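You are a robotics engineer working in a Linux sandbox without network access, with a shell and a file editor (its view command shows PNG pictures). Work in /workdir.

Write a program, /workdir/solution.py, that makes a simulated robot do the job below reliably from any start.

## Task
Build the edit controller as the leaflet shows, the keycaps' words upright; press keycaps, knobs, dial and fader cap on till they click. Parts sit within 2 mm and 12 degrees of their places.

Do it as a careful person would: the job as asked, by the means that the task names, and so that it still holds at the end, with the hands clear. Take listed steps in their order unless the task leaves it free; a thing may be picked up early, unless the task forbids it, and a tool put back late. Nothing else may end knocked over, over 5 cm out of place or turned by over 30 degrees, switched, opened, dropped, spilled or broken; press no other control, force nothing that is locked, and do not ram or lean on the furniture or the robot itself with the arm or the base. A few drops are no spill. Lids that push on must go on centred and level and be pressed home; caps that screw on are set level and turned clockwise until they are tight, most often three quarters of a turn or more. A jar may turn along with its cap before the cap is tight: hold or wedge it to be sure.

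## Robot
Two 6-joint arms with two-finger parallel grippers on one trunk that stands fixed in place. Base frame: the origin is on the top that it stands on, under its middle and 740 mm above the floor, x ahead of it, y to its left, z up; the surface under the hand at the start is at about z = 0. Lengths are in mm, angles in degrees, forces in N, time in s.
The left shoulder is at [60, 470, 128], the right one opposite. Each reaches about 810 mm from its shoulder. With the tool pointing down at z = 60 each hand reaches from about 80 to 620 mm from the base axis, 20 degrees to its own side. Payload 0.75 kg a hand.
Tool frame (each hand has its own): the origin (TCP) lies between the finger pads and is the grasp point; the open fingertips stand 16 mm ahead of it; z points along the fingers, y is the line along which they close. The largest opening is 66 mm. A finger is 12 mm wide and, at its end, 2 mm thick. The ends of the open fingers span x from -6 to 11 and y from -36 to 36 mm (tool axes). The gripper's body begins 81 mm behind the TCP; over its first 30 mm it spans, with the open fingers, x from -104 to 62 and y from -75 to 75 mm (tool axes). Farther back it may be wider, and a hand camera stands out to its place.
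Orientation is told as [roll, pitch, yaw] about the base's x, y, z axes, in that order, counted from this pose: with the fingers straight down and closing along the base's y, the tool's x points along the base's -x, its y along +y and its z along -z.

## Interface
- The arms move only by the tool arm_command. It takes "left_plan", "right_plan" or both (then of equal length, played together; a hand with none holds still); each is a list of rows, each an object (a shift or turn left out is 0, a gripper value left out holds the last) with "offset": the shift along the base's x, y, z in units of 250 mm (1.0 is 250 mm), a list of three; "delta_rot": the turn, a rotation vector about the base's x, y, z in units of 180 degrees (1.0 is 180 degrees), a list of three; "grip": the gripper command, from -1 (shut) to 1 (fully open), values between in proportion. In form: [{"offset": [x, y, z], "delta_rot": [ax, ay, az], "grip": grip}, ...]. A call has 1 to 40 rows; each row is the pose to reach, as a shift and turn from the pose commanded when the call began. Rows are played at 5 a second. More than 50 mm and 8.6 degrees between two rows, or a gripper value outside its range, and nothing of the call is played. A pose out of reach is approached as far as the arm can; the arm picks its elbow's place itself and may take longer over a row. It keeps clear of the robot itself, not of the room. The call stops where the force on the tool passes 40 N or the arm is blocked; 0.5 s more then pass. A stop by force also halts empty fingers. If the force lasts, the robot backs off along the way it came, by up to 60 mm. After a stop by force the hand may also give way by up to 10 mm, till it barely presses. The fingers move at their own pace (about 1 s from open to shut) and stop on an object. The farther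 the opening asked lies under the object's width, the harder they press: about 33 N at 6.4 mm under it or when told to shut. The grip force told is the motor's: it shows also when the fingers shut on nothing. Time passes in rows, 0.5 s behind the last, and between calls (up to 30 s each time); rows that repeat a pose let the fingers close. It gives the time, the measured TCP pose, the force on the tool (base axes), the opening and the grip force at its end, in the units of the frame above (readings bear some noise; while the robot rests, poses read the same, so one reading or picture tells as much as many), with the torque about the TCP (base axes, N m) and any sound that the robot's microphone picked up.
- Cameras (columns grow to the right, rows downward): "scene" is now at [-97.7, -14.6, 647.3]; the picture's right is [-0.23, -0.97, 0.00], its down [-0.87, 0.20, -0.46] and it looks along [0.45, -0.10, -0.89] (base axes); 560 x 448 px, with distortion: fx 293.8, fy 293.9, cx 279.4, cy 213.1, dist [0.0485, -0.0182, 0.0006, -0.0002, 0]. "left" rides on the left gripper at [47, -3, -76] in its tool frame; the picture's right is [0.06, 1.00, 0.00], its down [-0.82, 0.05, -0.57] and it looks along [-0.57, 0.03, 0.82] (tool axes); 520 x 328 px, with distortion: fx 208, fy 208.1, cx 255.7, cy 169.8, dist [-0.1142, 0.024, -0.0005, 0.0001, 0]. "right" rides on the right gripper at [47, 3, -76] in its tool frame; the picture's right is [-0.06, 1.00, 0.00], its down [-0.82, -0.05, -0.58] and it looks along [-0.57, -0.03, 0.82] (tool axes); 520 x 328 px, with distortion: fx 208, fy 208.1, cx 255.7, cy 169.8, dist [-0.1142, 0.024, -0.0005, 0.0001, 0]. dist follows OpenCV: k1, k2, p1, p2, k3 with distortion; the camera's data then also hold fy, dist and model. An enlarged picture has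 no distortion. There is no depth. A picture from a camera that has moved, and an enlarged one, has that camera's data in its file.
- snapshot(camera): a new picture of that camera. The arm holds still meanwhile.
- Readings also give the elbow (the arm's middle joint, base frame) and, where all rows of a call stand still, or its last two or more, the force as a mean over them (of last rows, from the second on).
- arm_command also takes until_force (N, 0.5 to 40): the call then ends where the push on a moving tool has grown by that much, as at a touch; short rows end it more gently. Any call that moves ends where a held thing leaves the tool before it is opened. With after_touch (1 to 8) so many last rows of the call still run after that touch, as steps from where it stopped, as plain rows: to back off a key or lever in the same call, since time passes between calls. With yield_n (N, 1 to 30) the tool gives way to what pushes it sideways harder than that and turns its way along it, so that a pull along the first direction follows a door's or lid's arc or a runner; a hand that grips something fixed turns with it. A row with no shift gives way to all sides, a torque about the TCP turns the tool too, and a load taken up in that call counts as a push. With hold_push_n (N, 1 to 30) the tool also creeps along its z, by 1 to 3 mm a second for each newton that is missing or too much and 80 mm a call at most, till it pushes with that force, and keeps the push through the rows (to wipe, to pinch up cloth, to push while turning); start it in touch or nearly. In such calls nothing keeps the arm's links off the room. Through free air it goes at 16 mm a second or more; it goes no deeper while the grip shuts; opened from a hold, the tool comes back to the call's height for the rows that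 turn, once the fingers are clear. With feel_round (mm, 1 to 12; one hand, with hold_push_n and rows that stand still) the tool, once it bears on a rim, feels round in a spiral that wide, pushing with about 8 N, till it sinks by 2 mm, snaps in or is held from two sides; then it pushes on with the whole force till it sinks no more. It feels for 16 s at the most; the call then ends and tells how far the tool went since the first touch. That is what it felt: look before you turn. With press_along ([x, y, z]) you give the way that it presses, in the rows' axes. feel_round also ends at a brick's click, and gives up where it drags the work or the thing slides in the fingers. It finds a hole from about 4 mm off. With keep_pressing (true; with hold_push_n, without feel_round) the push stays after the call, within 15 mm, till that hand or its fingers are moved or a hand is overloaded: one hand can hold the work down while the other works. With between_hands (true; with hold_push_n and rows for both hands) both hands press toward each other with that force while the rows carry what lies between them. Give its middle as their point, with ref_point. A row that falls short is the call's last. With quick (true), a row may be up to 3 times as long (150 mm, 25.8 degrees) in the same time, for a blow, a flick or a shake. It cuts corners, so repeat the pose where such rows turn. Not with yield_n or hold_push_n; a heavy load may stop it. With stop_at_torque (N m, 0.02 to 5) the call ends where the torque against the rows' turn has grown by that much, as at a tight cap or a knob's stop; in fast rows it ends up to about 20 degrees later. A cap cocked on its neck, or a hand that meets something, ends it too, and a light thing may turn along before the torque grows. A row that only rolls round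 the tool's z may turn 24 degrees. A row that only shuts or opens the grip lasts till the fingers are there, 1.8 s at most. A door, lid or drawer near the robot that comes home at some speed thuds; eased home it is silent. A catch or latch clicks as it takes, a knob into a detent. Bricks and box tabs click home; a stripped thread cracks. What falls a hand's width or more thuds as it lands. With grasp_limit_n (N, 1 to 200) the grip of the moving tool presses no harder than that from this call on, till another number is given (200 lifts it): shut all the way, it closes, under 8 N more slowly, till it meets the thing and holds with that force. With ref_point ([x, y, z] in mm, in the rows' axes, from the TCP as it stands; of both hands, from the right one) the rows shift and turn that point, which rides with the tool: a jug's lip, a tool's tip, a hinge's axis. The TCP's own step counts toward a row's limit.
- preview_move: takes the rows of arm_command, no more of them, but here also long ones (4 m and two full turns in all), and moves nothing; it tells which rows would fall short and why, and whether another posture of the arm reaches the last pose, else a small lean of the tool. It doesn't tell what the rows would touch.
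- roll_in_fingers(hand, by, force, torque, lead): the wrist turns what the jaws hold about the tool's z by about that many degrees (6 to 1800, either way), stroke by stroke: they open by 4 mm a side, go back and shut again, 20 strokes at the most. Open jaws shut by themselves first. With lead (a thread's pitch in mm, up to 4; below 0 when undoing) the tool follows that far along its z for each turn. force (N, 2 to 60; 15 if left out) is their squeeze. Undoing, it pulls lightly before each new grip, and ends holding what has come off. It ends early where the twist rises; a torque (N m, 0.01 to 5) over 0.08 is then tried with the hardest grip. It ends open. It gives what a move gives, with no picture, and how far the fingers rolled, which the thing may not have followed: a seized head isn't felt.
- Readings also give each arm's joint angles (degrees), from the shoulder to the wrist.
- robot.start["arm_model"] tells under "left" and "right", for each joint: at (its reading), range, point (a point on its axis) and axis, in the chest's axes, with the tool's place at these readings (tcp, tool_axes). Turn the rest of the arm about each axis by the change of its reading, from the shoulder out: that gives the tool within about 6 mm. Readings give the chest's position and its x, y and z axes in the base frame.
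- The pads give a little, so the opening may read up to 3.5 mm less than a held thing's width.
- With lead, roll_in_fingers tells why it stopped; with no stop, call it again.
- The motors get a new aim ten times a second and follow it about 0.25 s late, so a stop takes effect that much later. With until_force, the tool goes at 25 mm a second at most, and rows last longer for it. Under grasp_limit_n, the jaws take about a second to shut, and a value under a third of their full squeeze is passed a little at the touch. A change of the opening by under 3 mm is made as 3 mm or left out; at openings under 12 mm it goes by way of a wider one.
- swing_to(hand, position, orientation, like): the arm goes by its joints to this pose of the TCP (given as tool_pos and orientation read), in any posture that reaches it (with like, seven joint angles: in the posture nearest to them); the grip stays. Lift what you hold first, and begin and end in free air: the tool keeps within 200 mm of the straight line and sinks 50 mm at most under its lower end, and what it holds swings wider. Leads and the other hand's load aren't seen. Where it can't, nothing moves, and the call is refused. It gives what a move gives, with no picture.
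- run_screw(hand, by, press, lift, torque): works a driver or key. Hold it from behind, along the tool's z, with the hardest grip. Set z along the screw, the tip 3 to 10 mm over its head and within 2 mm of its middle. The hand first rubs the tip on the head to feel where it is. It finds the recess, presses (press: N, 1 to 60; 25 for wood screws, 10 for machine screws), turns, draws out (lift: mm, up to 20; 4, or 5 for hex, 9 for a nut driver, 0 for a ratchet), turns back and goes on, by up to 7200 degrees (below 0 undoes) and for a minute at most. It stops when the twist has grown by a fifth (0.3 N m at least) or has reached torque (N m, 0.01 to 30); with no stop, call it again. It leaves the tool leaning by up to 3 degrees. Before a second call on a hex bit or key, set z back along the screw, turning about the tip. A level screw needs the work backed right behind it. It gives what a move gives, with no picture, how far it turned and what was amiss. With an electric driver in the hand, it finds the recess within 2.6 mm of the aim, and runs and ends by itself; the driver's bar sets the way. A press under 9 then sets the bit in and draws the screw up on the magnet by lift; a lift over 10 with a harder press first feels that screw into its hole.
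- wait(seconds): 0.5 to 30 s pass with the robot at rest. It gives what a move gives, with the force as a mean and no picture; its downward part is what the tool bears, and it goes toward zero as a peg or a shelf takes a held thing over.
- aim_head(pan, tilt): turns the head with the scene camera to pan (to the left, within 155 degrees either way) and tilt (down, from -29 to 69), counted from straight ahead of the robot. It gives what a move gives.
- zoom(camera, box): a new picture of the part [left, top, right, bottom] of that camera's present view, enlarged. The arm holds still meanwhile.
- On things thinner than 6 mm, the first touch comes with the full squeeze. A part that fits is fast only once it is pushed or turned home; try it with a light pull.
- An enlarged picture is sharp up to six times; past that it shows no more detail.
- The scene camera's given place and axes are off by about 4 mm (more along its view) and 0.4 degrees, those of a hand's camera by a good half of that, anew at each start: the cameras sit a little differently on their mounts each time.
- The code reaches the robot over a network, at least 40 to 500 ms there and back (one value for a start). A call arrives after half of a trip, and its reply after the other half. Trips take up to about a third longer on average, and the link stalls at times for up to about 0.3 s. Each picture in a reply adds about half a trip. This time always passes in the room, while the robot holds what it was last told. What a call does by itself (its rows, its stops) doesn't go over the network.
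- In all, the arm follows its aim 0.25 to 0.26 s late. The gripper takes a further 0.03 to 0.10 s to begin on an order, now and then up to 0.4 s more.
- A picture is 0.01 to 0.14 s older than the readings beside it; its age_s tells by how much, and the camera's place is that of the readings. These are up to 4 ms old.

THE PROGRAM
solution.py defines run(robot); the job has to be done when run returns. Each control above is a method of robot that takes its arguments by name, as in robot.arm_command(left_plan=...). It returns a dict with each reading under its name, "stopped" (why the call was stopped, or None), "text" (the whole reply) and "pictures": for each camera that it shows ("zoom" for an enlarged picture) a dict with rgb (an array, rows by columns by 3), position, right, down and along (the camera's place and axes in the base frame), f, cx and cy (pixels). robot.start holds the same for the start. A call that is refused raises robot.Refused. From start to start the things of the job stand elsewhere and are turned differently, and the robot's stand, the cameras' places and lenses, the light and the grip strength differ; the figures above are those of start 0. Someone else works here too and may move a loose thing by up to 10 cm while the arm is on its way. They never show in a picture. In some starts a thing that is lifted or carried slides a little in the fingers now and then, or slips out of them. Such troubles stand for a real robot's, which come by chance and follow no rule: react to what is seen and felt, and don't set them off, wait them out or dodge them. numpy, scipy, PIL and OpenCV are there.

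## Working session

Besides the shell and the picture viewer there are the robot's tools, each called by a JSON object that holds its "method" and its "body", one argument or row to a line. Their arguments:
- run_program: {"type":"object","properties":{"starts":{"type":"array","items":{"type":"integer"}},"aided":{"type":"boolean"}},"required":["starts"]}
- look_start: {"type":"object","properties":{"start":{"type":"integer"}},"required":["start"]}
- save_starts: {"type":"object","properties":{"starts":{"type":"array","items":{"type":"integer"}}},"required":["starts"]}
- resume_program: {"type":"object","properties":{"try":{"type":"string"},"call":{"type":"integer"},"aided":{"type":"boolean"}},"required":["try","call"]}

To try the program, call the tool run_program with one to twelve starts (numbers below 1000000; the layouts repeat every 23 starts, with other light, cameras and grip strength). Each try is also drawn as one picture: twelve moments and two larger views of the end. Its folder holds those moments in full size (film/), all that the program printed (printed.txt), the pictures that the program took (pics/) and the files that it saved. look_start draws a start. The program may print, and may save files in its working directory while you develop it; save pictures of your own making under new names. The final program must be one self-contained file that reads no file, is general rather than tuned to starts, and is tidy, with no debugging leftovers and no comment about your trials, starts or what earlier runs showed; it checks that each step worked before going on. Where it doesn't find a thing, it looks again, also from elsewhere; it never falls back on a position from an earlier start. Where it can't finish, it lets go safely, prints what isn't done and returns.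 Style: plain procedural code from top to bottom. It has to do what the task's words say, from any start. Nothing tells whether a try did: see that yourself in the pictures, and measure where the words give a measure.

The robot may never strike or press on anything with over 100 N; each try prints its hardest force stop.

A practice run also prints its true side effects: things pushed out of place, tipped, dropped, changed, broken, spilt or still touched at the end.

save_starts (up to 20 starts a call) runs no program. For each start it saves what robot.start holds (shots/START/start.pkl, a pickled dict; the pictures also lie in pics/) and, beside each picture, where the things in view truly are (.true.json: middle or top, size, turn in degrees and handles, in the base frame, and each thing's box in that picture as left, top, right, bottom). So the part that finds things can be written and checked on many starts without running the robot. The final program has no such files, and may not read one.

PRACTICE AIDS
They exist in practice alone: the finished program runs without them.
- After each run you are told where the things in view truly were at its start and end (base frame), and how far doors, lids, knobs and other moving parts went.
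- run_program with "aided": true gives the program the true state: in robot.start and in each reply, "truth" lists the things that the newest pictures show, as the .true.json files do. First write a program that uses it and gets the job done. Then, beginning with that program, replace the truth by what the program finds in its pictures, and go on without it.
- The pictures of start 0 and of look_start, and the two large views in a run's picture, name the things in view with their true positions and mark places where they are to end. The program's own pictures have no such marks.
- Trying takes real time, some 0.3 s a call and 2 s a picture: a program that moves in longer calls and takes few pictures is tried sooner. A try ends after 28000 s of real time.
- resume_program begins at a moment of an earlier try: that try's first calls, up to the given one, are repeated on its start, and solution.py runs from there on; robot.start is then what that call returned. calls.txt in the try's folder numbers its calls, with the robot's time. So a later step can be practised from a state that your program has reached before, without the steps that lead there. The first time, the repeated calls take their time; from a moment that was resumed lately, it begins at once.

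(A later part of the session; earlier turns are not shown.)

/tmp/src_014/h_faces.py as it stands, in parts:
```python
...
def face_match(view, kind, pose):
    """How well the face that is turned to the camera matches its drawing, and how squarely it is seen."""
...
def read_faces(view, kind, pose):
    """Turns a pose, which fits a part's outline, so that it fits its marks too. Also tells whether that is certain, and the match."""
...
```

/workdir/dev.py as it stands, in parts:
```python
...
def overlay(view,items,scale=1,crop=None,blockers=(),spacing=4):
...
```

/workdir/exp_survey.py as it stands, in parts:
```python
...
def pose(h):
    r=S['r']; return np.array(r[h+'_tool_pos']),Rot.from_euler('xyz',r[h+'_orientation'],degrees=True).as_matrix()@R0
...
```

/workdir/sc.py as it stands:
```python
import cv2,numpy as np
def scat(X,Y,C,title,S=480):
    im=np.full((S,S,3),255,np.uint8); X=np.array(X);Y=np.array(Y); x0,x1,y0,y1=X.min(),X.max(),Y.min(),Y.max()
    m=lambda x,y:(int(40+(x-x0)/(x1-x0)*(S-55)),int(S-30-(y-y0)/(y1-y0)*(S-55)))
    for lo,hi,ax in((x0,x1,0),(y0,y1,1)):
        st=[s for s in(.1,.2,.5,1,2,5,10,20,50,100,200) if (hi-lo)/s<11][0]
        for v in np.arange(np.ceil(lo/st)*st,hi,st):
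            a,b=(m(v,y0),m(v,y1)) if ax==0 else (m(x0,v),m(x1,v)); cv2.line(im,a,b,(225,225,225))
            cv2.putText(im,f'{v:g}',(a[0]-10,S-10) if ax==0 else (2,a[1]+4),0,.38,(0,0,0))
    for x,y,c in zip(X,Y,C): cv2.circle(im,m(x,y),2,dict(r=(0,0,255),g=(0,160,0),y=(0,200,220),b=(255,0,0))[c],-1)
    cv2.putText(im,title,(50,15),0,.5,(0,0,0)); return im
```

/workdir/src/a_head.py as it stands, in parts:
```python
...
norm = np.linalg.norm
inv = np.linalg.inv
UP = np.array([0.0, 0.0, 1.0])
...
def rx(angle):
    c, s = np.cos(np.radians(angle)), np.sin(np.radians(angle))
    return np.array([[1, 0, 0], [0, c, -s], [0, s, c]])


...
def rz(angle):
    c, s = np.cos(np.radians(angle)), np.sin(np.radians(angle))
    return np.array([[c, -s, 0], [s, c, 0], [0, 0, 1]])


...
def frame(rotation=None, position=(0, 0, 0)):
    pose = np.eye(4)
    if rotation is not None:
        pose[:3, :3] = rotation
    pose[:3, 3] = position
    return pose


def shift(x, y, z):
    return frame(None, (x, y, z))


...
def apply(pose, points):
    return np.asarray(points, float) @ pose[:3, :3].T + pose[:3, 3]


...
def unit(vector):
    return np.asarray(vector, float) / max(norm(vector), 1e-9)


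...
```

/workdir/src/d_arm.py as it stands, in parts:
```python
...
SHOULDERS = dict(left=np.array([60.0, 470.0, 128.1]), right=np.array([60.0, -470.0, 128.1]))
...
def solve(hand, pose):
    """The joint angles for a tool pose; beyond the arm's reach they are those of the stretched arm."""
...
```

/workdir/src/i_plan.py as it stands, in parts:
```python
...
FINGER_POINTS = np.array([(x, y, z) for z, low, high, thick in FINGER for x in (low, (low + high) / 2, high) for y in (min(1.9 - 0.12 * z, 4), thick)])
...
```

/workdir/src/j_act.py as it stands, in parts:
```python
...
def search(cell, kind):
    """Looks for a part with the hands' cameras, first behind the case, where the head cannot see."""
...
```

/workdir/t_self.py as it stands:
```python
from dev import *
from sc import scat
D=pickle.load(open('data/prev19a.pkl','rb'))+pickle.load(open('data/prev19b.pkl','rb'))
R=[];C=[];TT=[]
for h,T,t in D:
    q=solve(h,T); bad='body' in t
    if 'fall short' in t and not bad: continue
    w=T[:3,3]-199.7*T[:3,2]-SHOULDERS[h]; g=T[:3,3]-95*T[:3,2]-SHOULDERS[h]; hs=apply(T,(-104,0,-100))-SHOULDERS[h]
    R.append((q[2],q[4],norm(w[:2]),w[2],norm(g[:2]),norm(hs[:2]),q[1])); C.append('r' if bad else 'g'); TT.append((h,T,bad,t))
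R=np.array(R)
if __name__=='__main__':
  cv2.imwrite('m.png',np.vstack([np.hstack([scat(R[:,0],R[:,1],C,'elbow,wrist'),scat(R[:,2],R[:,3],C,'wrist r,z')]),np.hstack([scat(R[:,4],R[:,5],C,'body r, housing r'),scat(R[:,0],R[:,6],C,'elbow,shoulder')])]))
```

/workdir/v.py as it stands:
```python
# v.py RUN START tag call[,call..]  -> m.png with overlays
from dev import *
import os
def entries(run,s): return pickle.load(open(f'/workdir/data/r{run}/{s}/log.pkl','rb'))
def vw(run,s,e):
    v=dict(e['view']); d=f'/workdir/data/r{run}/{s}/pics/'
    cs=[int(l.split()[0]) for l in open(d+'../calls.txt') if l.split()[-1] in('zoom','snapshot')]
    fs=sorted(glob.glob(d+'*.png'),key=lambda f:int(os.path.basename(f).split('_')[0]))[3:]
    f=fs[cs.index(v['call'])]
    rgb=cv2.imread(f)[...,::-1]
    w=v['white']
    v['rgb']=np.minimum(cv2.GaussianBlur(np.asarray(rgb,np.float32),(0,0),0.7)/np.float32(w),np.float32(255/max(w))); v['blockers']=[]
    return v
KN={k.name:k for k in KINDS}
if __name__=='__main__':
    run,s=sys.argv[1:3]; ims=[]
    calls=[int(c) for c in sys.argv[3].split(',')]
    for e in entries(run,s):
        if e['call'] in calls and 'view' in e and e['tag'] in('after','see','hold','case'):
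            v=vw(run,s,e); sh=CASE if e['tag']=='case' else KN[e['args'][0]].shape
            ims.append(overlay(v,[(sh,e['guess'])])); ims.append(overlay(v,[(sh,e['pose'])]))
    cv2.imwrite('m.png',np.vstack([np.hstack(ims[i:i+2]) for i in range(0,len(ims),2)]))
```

View /workdir/m.png

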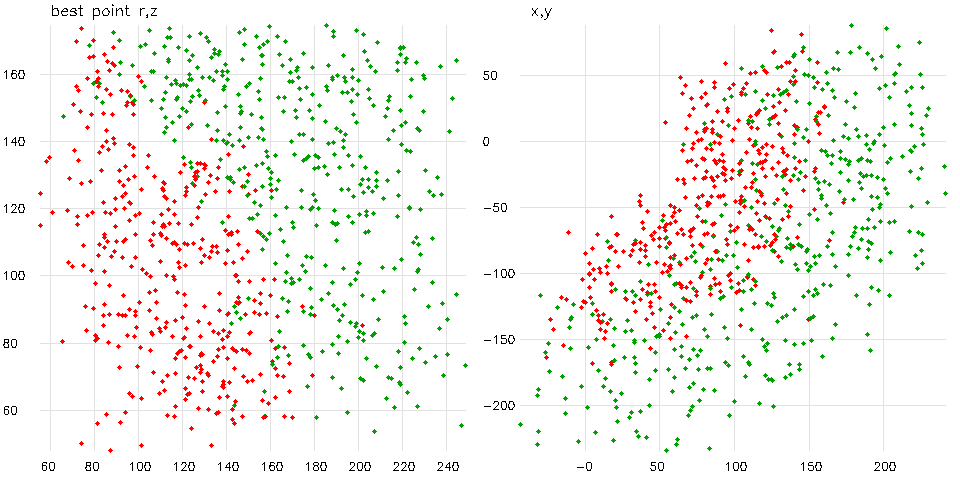

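```bash
cd /workdir && cat > t_self3.py <<'E'
from t_self import *
from scipy.optimize import minimize
bad=np.array([b for h,T,b,t in TT]); P=np.array([T for h,T,b,t in TT]); S=np.array([SHOULDERS[h] for h,T,b,t in TT]); side=np.sign(S[:,1])
def rel(p): return (np.einsum('nij,kj->nki',P[:,:3,:3],np.array(p,float))+(P[:,:3,3]-S*(1,1,0))[:,None])*np.c_[np.ones(len(S)),side,np.ones(len(S))][:,None]
def err(d):
    o=np.argsort(d); b=bad[o]; e=np.cumsum(~b)+(b.sum()-np.cumsum(b)); k=e.argmin(); return e[k],d[o][k],d[bad].max(),d[~bad].min()
def pts(v):
    yf,zf,yb,zb,xb,xc,zc=v[:7]
    return [(0,yf,zf),(0,-yf,zf)]+[(x,y,zb) for x in(xb,-xb) for y in(yb,-yb)]+[(xc,0,zc)]
def dist(v,mode):
    r=rel(pts(v))
    if mode==0: d=np.hypot(np.maximum(norm(r[...,:2],axis=2)-v[7],0),np.maximum(r[...,2]-v[8],0))
    elif mode==1:
        a=apply(frame(rz(v[10])),r.reshape(-1,3)).reshape(r.shape)
        d=norm(np.maximum(np.abs(a)-(v[7],v[9],v[8]),0),axis=2)
    elif mode==2: d=norm(r-(0,0,v[8]),axis=2)
    return d.min(1)
rng=np.random.default_rng(0)
for mode in (0,1,2):
    def loss(v):
        d=dist(v,mode); return np.logaddexp(0,np.where(bad,1,-1)*(d-v[11])/3).sum()
    best=None
    for k in range(5):
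        v0=np.array([30,0,50,-70,20,50,-70,60,70,60,0,[60,50,140][mode]])+rng.normal(0,12,12)
        r=minimize(loss,v0,method='Powell',options=dict(maxfev=6000))
        if best is None or r.fun<best.fun: best=r
    print(mode,best.fun,best.x.round(),err(dist(best.x,mode)))
E
python3 t_self3.py
```

```text
0 120.51520708996856 [  29.  -36.   31. -115.   38.  -62. -100.   18.   38.   45.   -7.  130.] (np.int64(52), np.float64(130.04909388650609), np.float64(140.03406706199928), np.float64(115.77869679517332))
1 122.49721290936034 [  31.  -42.  -23. -128.   46.  -29.  -63.   10.   39.    7.  -24.  139.] (np.int64(48), np.float64(137.77819072685995), np.float64(150.91427802604304), np.float64(123.14631702552234))
2 119.27540425255339 [  30.  -40.   23. -110.   35.  -58.  -98.   61.   26.   54.   -0.  153.] (np.int64(50), np.float64(154.2670306467866), np.float64(165.08521733636834), np.float64(138.6170132612793))
```

```bash
cd /workdir && cat > t_self4.py <<'E'
import re
from t_self import *
from scipy.optimize import minimize
bad=np.array([b for h,T,b,t in TT]); P=np.array([T for h,T,b,t in TT]); S=np.array([SHOULDERS[h] for h,T,b,t in TT]); side=np.sign(S[:,1])
Q=np.array([solve(h,T) for h,T,b,t in TT])
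def rel(p): return (np.einsum('nij,kj->nki',P[:,:3,:3],np.array(p,float))+(P[:,:3,3]-S*(1,1,0))[:,None])*np.c_[np.ones(len(S)),side,np.ones(len(S))][:,None]
def err(d):
    o=np.argsort(d); b=bad[o]; e=np.cumsum(~b)+(b.sum()-np.cumsum(b)); k=e.argmin(); return np.array([e[k],d[o][k],d[bad].max(),d[~bad].min()])
f=FINGER_POINTS+(0,33,0)
sets=dict(fing=np.vstack([f,f*(1,-1,1)]),rail=[(x,y,z) for x in(-32,32) for y in(-75,-37,0,37,75) for z in(-70,-95)],rail2=[(x,y,z) for x in(-25,25) for y in(-50,0,50) for z in(-70,-95)],hous=[(-104,y,z) for y in(-22,22) for z in(-95,-125)],
 cam=[(62,y,-78) for y in(-16,16)],mot=[(x,y,z) for x in(-30,30) for y in(-30,30) for z in(-120,-160,-200)])
RR={k:rel(v) for k,v in sets.items()}
res=[]
for R0 in range(40,131,15):
  for H in range(20,171,20):
    for box in(0,1):
      d={k:(np.hypot(np.maximum(norm(r[...,:2],axis=2)-R0,0),np.maximum(r[...,2]-H,0)) if not box else norm(np.maximum(np.abs(r)-(R0,R0,H),0),axis=2)).min(1) for k,r in RR.items()}
      for n in(1,2,3,4):
        for c in itertools.combinations(sets,n):
            res.append((*err(np.min([d[k] for k in c],0)),R0,H,box,c))
res.sort(key=lambda r:r[0])
for r in res[:10]: print(np.array(r[:-1]),r[-1])
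v=[30,-40,23,-110,35,-58,-98]
r=rel([(0,30,-40),(0,-30,-40)]+[(x,y,-110) for x in(35,-35) for y in(23,-23)]+[(-58,0,-98)]); d=norm(r-(0,0,26),axis=2).min(1)
m=d<185; Cm=[c for c,k in zip(C,m) if k]
sh=np.array([float(re.search(r'short by ([0-9.]+)',t).group(1)) if b else 0 for h,T,b,t in TT])
cv2.imwrite('m.png',np.vstack([np.hstack([scat(d[m],Q[m,k]*(side[m] if k in(0,3) else 1),Cm,n) for k,n in p]) for p in(((0,'waist'),(5,'tool roll')),((1,'shoulder'),(3,'forearm')))]))
E
python3 t_self4.py
```

```text
[53.   66.   95.21 51.13 55.   40.    0.  ] ('fing', 'hous')
[53.   66.   95.21 51.13 55.   40.    0.  ] ('fing', 'rail', 'hous')
[53.   66.   95.21 51.13 55.   40.    0.  ] ('fing', 'rail2', 'hous')
[53.   66.   95.21 51.13 55.   40.    0.  ] ('fing', 'hous', 'cam')
[53.   66.   95.21 51.13 55.   40.    0.  ] ('fing', 'hous', 'mot')
[53.   66.   95.21 51.13 55.   40.    0.  ] ('fing', 'rail', 'rail2', 'hous')
[53.   66.   95.21 51.13 55.   40.    0.  ] ('fing', 'rail', 'hous', 'cam')
[53.   66.   95.21 51.13 55.   40.    0.  ] ('fing', 'rail', 'hous', 'mot')
[53.   66.   95.21 51.13 55.   40.    0.  ] ('fing', 'rail2', 'hous', 'cam')
[53.   66.   95.21 51.13 55.   40.    0.  ] ('fing', 'rail2', 'hous', 'mot')
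```

View /workdir/m.png

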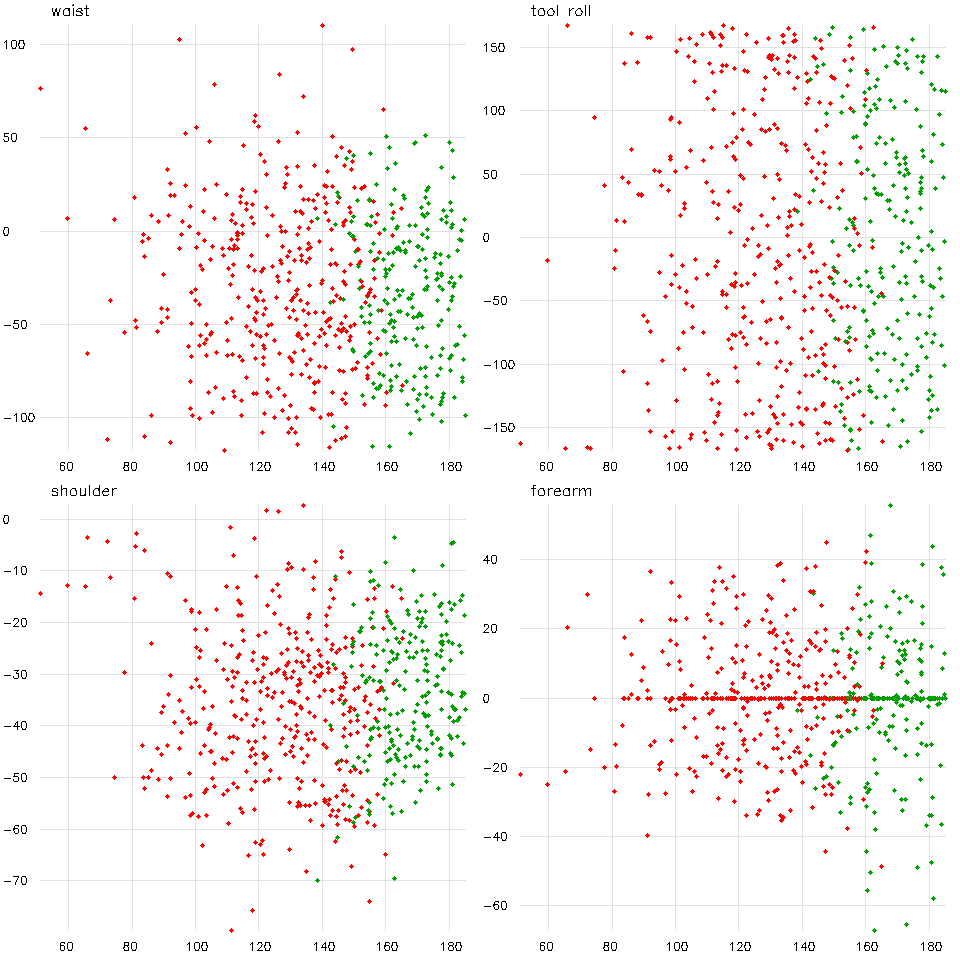

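```bash
cd /workdir && cat > t_face2.py <<'E'
from v import *
ims=[]
for s in (0,8,4,10,12,19,21,14):
    for e in entries(18,s):
        if e['tag'] in('see','hold') and KN[e['args'][0]].word and e['args'][1]>0.55:
            v=vw(18,s,e); k=KN[e['args'][0]]; pose=e['pose']
            if e['tag']=='hold': pass
            c=shift(*k.middle)
            options=[pose@c@frame(rx(f)@rz(sp))@inv(c) for f in(0,180) for sp in(0,90,180,270)]
            m,sq=zip(*[face_match(v,k,o) for o in options]); _,cert,_=read_faces(v,k,pose)
            if not cert:
                print(s,e['call'],e['tag'],k.name,np.array(m),round(sq[0],2),round(pose[2,2],2))
                if len(ims)<8: ims.append(overlay(v,[(k.shape,pose)],crop=240))
cv2.imwrite('m.png',np.vstack([np.hstack(ims[i:i+4]) for i in(0,4)]))
E
python3 t_face2.py
```

```text
0 357 see BACK keycap [ 0.67  0.64  0.67  0.64  0.   -0.   -0.   -0.  ] 0.65 -0.02
0 359 see BACK keycap [ 0.71  0.68  0.71  0.68 -0.   -0.   -0.   -0.  ] 0.66 -0.02
0 383 see BACK keycap [ 0.68  0.64  0.68  0.64  0.   -0.   -0.   -0.  ] 0.66 -0.02
0 385 see BACK keycap [ 0.71  0.66  0.71  0.66 -0.   -0.   -0.   -0.  ] 0.67 -0.02
0 409 see BACK keycap [ 0.68  0.65  0.68  0.65 -0.   -0.   -0.   -0.  ] 0.66 -0.02
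0 411 see BACK keycap [ 0.69  0.67  0.69  0.67 -0.   -0.   -0.   -0.  ] 0.67 -0.02
0 434 see BACK keycap [ 0.64  0.62  0.64  0.62 -0.   -0.   -0.   -0.  ] 0.66 -0.02
0 436 see BACK keycap [ 0.7   0.67  0.7   0.67  0.   -0.   -0.   -0.  ] 0.66 -0.02
8 290 see BACK keycap [ 0.86  0.9   0.86  0.9  -0.   -0.   -0.   -0.  ] 0.68 -0.01
8 314 see BACK keycap [ 0.82  0.86  0.82  0.86 -0.   -0.   -0.   -0.  ] 0.69 -0.01
8 316 see BACK keycap [ 0.88  0.85  0.88  0.85 -0.   -0.   -0.   -0.  ] 0.67 -0.01
8 340 see BACK keycap [ 0.86  0.9   0.86  0.9  -0.   -0.   -0.   -0.  ] 0.68 -0.01
8 364 see BACK keycap [ 0.89  0.92  0.89  0.92 -0.   -0.   -0.   -0.  ] 0.67 -0.0
8 388 see BACK keycap [ 0.86  0.9   0.86  0.9  -0.   -0.   -0.   -0.  ] 0.68 -0.01
10 303 see MARK keycap [0.92 0.93 0.92 0.93 0.29 0.28 0.29 0.28] 0.91 0.0
10 305 see MARK keycap [0. 0. 0. 0. 0. 0. 0. 0.] 0.06 -0.0
10 428 see PLAY keycap [0.81 0.81 0.81 0.81 0.16 0.24 0.25 0.22] 0.93 0.03
10 430 see PLAY keycap [0.25 0.01 0.23 0.   0.13 0.1  0.13 0.1 ] 0.14 0.0
10 440 see PLAY keycap [0.83 0.   0.49 0.01 0.06 0.06 0.06 0.06] 0.42 1.0
21 219 see MARK keycap [0.51 0.   0.56 0.01 0.17 0.17 0.17 0.17] 0.08 0.0
21 282 see BACK keycap [ 0.61  0.59  0.61  0.59  0.01 -0.    0.01 -0.  ] 0.66 -0.04
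21 288 see BACK keycap [ 0. -0.  0.  0.  0.  0.  0.  0.] 0.03 -0.02
```

View /workdir/m.png

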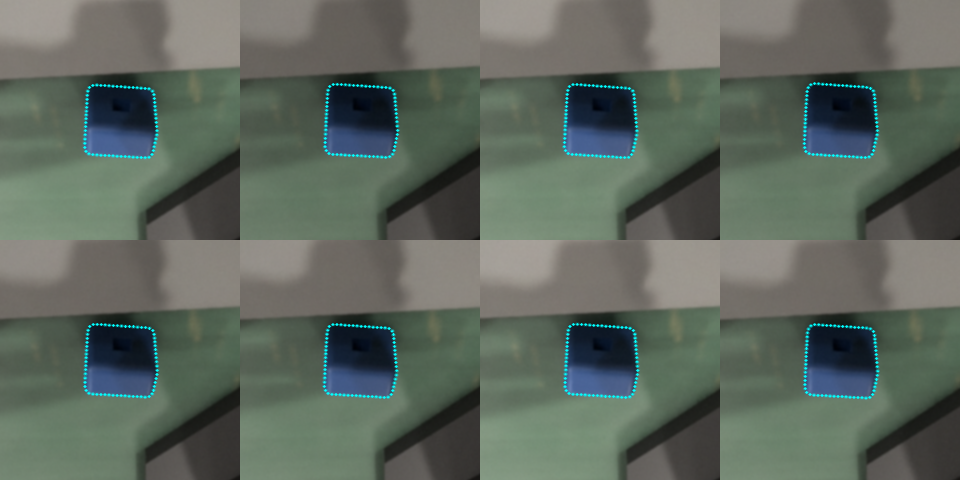

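```bash
cd /workdir && cat > t_miss.py <<'E'
from v import *
import re
run=sys.argv[1]
for s in sys.argv[2:]:
    L=open(f'data/r{run}/{s}/log.txt').read().split('\n'); E=[e for e in entries(run,s) if e['tag']=='after']; hand=None; out={}
    for l in L:
        m=re.search(r'MOVE .* (left|right) ',l)
        if m: hand=m.group(1)
        m=re.search(r'^(\d+) .*set on ([a-zA-Z ]+) 0 \[(.*?)\] \[(.*?)\]',l)
        if m:
            e=next((e for e in E if e['call']>int(m.group(1))),None)
            if e is None: continue
            G=e['guess']; a=np.array(m.group(3).split(),float)
            r=unit((G[:3,3]-SHOULDERS[hand])*(1,1,0)); w=G[:3,:2]@a[:2]
            out.setdefault(hand,[]).append(f"{m.group(2)[:2]}{norm((G[:3,3]-SHOULDERS[hand])[:2]):.0f}({w@r:.1f},{w@np.cross(UP,r):.1f})")
    for h in out: print(s,h,' '.join(out[h]))
E
python3 t_miss.py 18 4 10 12 19 21 14 0 8
```

```text
4 right sw385(-0.4,-0.0) sw400(-0.3,0.4) sw433(2.6,0.1) sw446(2.3,0.2) IN385(2.6,1.0) MA400(1.8,0.6) OU418(2.5,1.1) BA433(0.2,0.7) ST446(2.3,1.7) PL462(0.9,1.9) sh523(1.4,1.2) jo523(0.2,0.1)
4 left sw578(-0.3,-0.0) sw562(-0.2,0.1) fa528(-0.3,0.3) kn499(0.5,2.1) kn460(-0.6,-0.2)
10 left sw482(1.5,1.0) sw513(1.4,1.7) sw545(0.6,1.8) sw458(2.2,1.0) sw490(2.3,0.4) sw523(1.9,-0.0)
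10 right IN579(-0.1,0.4) MA547(0.3,0.3) OU514(0.7,0.2) BA559(0.4,0.8) ST525(0.9,2.1) PL492(1.8,0.9) fa466(2.0,0.4) kn446(2.1,1.1) kn411(2.7,-0.2) sh392(2.4,0.2) jo392(2.1,-0.0)
12 left sw480(1.4,-0.6) sw512(2.3,-0.2) sw544(-0.1,-0.2) sw456(2.8,0.5) sw524(-0.3,0.4) IN480(1.4,0.2)
12 right sw520(1.4,2.0) MA541(1.5,1.7) OU509(-0.8,0.6) BA554(-0.8,0.2) ST520(1.1,1.6) PL486(1.8,1.9) fa459(-0.4,0.0) kn440(-0.5,-0.1) kn405(2.1,1.8) sh386(1.8,0.6) jo386(-0.1,0.1)
19 right sw420(-0.5,0.2) sw427(2.3,0.8) sw471(2.3,0.9) sw477(1.9,0.8) sw487(1.4,1.3) IN420(2.2,0.4) MA427(1.8,0.5) OU437(1.4,1.4) BA471(0.1,0.5) ST477(-0.6,1.1) PL486(-0.9,0.5) sh527(0.1,-0.0) jo527(-0.1,-0.1)
19 left sw574(-0.3,0.1) sw549(0.2,0.3) fa523(1.4,-0.8) kn503(0.4,1.9) kn468(0.0,-0.2)
21 left sw563(-0.4,0.0) sw544(-0.5,-0.1) sw528(0.5,1.6) sw519(-0.4,0.1) sw499(-0.4,0.1) sw481(2.0,1.4) BA518(-0.6,0.9) ST499(1.3,1.2) fa493(-0.4,0.1) kn503(-0.2,0.2) sh444(-0.1,1.4)
21 right IN555(1.9,0.8) MA536(2.4,1.6) OU518(2.1,-0.1) PL565(2.0,1.1) kn466(1.9,-0.2) sh525(1.9,1.0) jo525(1.7,0.5)
14 left sw448(2.9,0.4) sw481(2.3,0.3) sw431(2.9,-0.6) sw466(2.7,-0.1) sw500(2.5,0.1)
14 right sw465(2.6,3.7) IN535(2.0,3.4)
0 left sw490(2.0,0.7) sw521(-0.1,-0.0) sw553(0.0,0.0) sw466(-0.3,0.3) sw498(1.7,1.2)
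0 right sw487(1.6,0.4) IN574(0.2,-0.2) MA542(0.2,-0.2) OU510(-0.3,0.2)
8 left sw492(2.3,-0.1) sw524(2.4,0.5) sw557(-0.3,-0.1) sw504(2.8,0.5) sw538(-0.0,0.2)
8 right sw531(2.1,-0.0) IN550(1.1,2.2) MA517(1.2,1.6) OU485(-0.1,1.1)
```

```bash
cd /workdir && cat src/e_calibrate.py ed.py t_plan.py t_mock.py
```

```text
# ---------------------------------------------------------------- calibrating an arm on the case

def fit_errors(arm, sightings, case):
    """The arm's errors that explain best where its camera saw the case."""
    def misses(scaled):
        errors = scaled[:18] * ARM_DOUBT
        back = inv(case @ twist(scaled[18:] * (0.3, 0.3, 0.7, 0.3, 0.2, 0.1)))
        parts = [weights @ untwist(back @ camera_pose(arm, joints, errors) @ seen) for joints, seen, weights in sightings]
        return np.concatenate(parts + [scaled])

    result = least_squares(misses, np.r_[arm.errors / ARM_DOUBT, np.zeros(6)], max_nfev=6)
    return result.x[:18] * ARM_DOUBT, np.abs(result.fun[:-24]).reshape(-1, 6).max(1)


def viewpoint(arm, target, yaw, lean, distance):
    """A tool pose from which the hand's camera sees the target just above the fingers, or None."""
    outward = unit((target - SHOULDERS[arm.hand]) * (1, 1, 0))
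    axes = rz(np.degrees(np.arctan2(outward[1], outward[0]))) @ ry(lean[0]) @ rx(lean[1]) @ rz(yaw) @ DOWN
    for nearer in range(0, 90, 15):
        pose = frame(axes, target - outward * nearer - axes @ (arm.mount[:3, 3] + distance * unit((-0.2, 0, 1))))
        joints = joints_for(arm, pose)
        if in_reach(joints) and joints[2] > 40:
            return pose
    return None


def calibrate(cell, arm):
    """Looks at the case from several sides. Tells whether all the views agree on the arm's errors."""
    case, sightings = cell.case, []
    arm.errors, arm.white = np.zeros(18), np.ones(3)
    for other in cell.arms:
        park(other)
    for yaw, lean, distance in ((0, (-10, 0), 250), (-50, (-25, 15), 220), (-110, (-5, 0), 210), (-60, (8, -18), 230), (10, (-25, -20), 200),
                                (60, (5, 15), 220), (115, (-15, 0), 230), (50, (0, 0), 200)):
        pose = viewpoint(arm, case[:3, 3], yaw, lean, distance)
        if pose is None:
            continue
        go(arm, [pose], gap=66)
        view = look(arm, case[:3, 3], 1.2)
        rough = len(sightings) < 2
        found, score, spread = max((fit(view, CASE, case @ frame(rz(angle)), [10, 10, 10, 3, 3, 3], view["blockers"], 30 if rough else 14,
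                                        (8, 5, 3, 2, 1.5, 1, 0.7, 0.7), 3) for angle in ((-4, 0, 4) if rough else (0,))), key=lambda r: r[1])
        note("cal", arm.hand, score, untwist(inv(case) @ found))  #D
        if score > 0.65:
            weights = inv(np.linalg.cholesky(9 * spread + np.diag([0.4, 0.4, 0.4, 0.15, 0.15, 0.15]) ** 2))
            sightings.append((arm.joints, inv(view["camera"]) @ found, weights))
            arm.errors, misses = fit_errors(arm, sightings, case)
            arm.white = arm.white * case_colour(view, found) ** (1 / len(sightings))
    note("calibrated", arm.hand, len(sightings), misses if sightings else 0, arm.errors)  #D
    return len(sightings) >= 5 and misses.max() < 5


def sub(f,a,b,n=1):
    f='/workdir/src/'+[x for x in __import__('os').listdir('/workdir/src') if x.startswith(f) and x.endswith('.py')][0]
    s=open(f).read(); assert s.count(a)>=1,(f,a); open(f,'w').write(s.replace(a,b) if n==0 else s.replace(a,b,n))
def cut(f,a,b,new):
    f='/workdir/src/'+[x for x in __import__('os').listdir('/workdir/src') if x.startswith(f) and x.endswith('.py')][0]
    s=open(f).read(); i=s.index(a); j=s.index(b,i) if b else len(s); open(f,'w').write(s[:i]+new+s[j:])
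from bundle import *
P=pickle.load(open('data/parts.pkl','rb'))
def mkarm(h): return SimpleNamespace(hand=h,errors=np.zeros(18))
for s,v,L,C in scene_views():
    if sys.argv[1:] and str(s) not in sys.argv[1:]: continue
    cell=SimpleNamespace(board=L,case=C,done=[],arms=[mkarm('left'),mkarm('right')],parts=[SimpleNamespace(kind=KINDS[k],pose=read_faces(v,KINDS[k],p)[0]) for k,p in P[s]])
    out=[];t0=time.time();worst=0
    for step in STEPS:
        for n in range(5):
            t1=time.time(); m=plan(cell,[p for p in cell.parts if p.kind is step.kind],step); worst=max(worst,time.time()-t1)
            if m is None: out.append(step.kind.name[:4]+':NONE'); break
            tl=lambda T:round(np.degrees(np.arcsin(T[2,0])))
            if m.release is None:
                out.append(f"{step.kind.name[:4]}:{m.arm.hand[0]}{m.cost:.0f}"); cell.parts=[p for p in cell.parts if p is not m.part]; break
            out.append(f"({m.arm.hand[0]}{m.cost:.0f} {tl(m.tool)}>{tl(m.release@inv(m.hold))} @{m.rest[0,3]:.0f},{m.rest[1,3]:.0f})"); m.part.pose=m.rest
        cell.done.append(step)
    print(s,f'{time.time()-t0:.0f}s worst {worst:.0f}s',' '.join(out))
# kinematic mock with random faults: only finds crashes
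import dev,traceback,collections
from dev import *
S=pickle.load(open('data/scene.pkl','rb')); PARTS=pickle.load(open('data/parts.pkl','rb'))
class Mock:
    class Refused(Exception): pass
    def __init__(s,n):
        s.start=pickle.load(open(f'shots/{n}/start.pkl','rb')); s.r=dict(s.start); s.cmd={}; s.n=0; s.shut={}
        for h in SHOULDERS:
            ro,p,y=s.r[h+'_orientation']; s.cmd[h]=chain(h,solve(h,frame(rz(y)@ry(p)@rx(ro)@DOWN,s.r[h+'_tool_pos']))-SAG)[0]
    def rep(s,h,stop=None):
        T=chain(h,solve(h,s.cmd[h])+SAG)[0]; s.r=dict(s.r,stopped=stop,heard='snap' if rng.random()<.15 else None)
        s.r[h+'_tool_pos']=T[:3,3]; s.r[h+'_orientation']=Rotation.from_matrix(T[:3,:3]@DOWN).as_euler('xyz',degrees=True); return s.r
    def arm_command(s,**k):
        s.n+=1; (key,rows),=k.items(); h=key[:-5]; a=T0=s.cmd[h]; assert 0<len(rows)<=40
        for r in rows:
            b=frame(turn(np.array(r['delta_rot'])*180)@T0[:3,:3],T0[:3,3]+250*np.array(r['offset']))
            assert np.isfinite(b).all() and norm((a-b)[:3,3])<50 and norm(turn_vector(inv(a)@b))<8.6; a=b
            if 'grip' in r:
                arm=[x for x in CELL[0].arms if x.hand==h][0]; g=(r['grip']+1)*33
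                s.r[h+'_finger_gap']=g if g>0 else arm.width-1 if rng.random()>P else 0
        if s.r[h+'_finger_gap']<40 and rng.random()<P/15: s.r[h+'_finger_gap']=0
        s.cmd[h]=a
        if rng.random()<P/15: s.cmd[h]=chain(h,solve(h,a)+SAG)[0]; return s.rep(h,'force')
        return s.rep(h)
    def swing_to(s,hand,position,orientation):
        ro,p,y=orientation; s.cmd[hand]=frame(rz(y)@ry(p)@rx(ro)@DOWN,position); return s.rep(hand)
    def aim_head(s,**k): return s.r
    def zoom(s,camera,box): return dict(pictures=dict(zoom=dict(s.start['pictures'][camera],f=400)))
def ffit(view,shape,guess,*a,**k): return guess@twist(rng.normal(0,.3,6)),(.9 if rng.random()>P*2 else .3),np.eye(6)*.01
def fparts(cell,view,kinds):
    for k,pose in PARTS[N]:
        k=KINDS[k]
        if k in kinds and missing(cell,k)>0 and rng.random()>P and not any(norm((p.pose-pose)[:3,3])<15 for p in cell.parts):
            if rng.random()<P/3: pose=cell.case@shift(rng.uniform(-100,0),rng.uniform(-50,50),0)
            cell.parts.append(Record(kind=k,pose=pose,known=rng.random()>.2,looks=[],seen_close=False))
def fview(cell):
    CELL[:]=[cell]
    for arm in cell.arms: park(arm)
    cell.board,cell.case=S[N][1],S[N][2]; return None if rng.random()<P else as_view(cell.robot.start['pictures']['scene'])
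dev.fit,dev.find_parts,dev.head_view=ffit,fparts,fview
dev.calibrate=lambda c,a:True; dev.read_faces=lambda v,k,p:(p,rng.random()>P,.8); dev.locate=lambda *a:(None,0); dev.leads=lambda *a:[]
dev.watched=lambda r:r; dev.heard=lambda a:''; dev.wide_picture=lambda r:0
C=collections.Counter(); dev.note=lambda t,*a,**k:C.update([t]); CELL=[]
_plan=dev.plan
def tplan(cell,parts,step,few):
    t=time.time(); m=_plan(cell,parts,step,few)
    if time.time()-t>3: print('slow plan',round(time.time()-t),parts[0].kind.name,len(parts),middle(parts[0]),parts[0].pose[2,2],apply(inv(cell.case),middle(parts[0])),untwist(cell.case),STEPS.index(step),m and m.cost,flush=True)
    return m
dev.plan=tplan
for seed in range(int(sys.argv[1]),int(sys.argv[2])):
    rng=np.random.default_rng(seed); N=list(PARTS)[seed%len(PARTS)]; P=(0,.03,.08)[seed%3]; t0=time.time(); C.clear()
    try: run(Mock(N))
    except Exception: traceback.print_exc(limit=-3)
    print(seed,N,P,round(time.time()-t0),{k:v for k,v in C.items() if k.isupper() and k!='CREEP' or k=='search'},flush=True)
```

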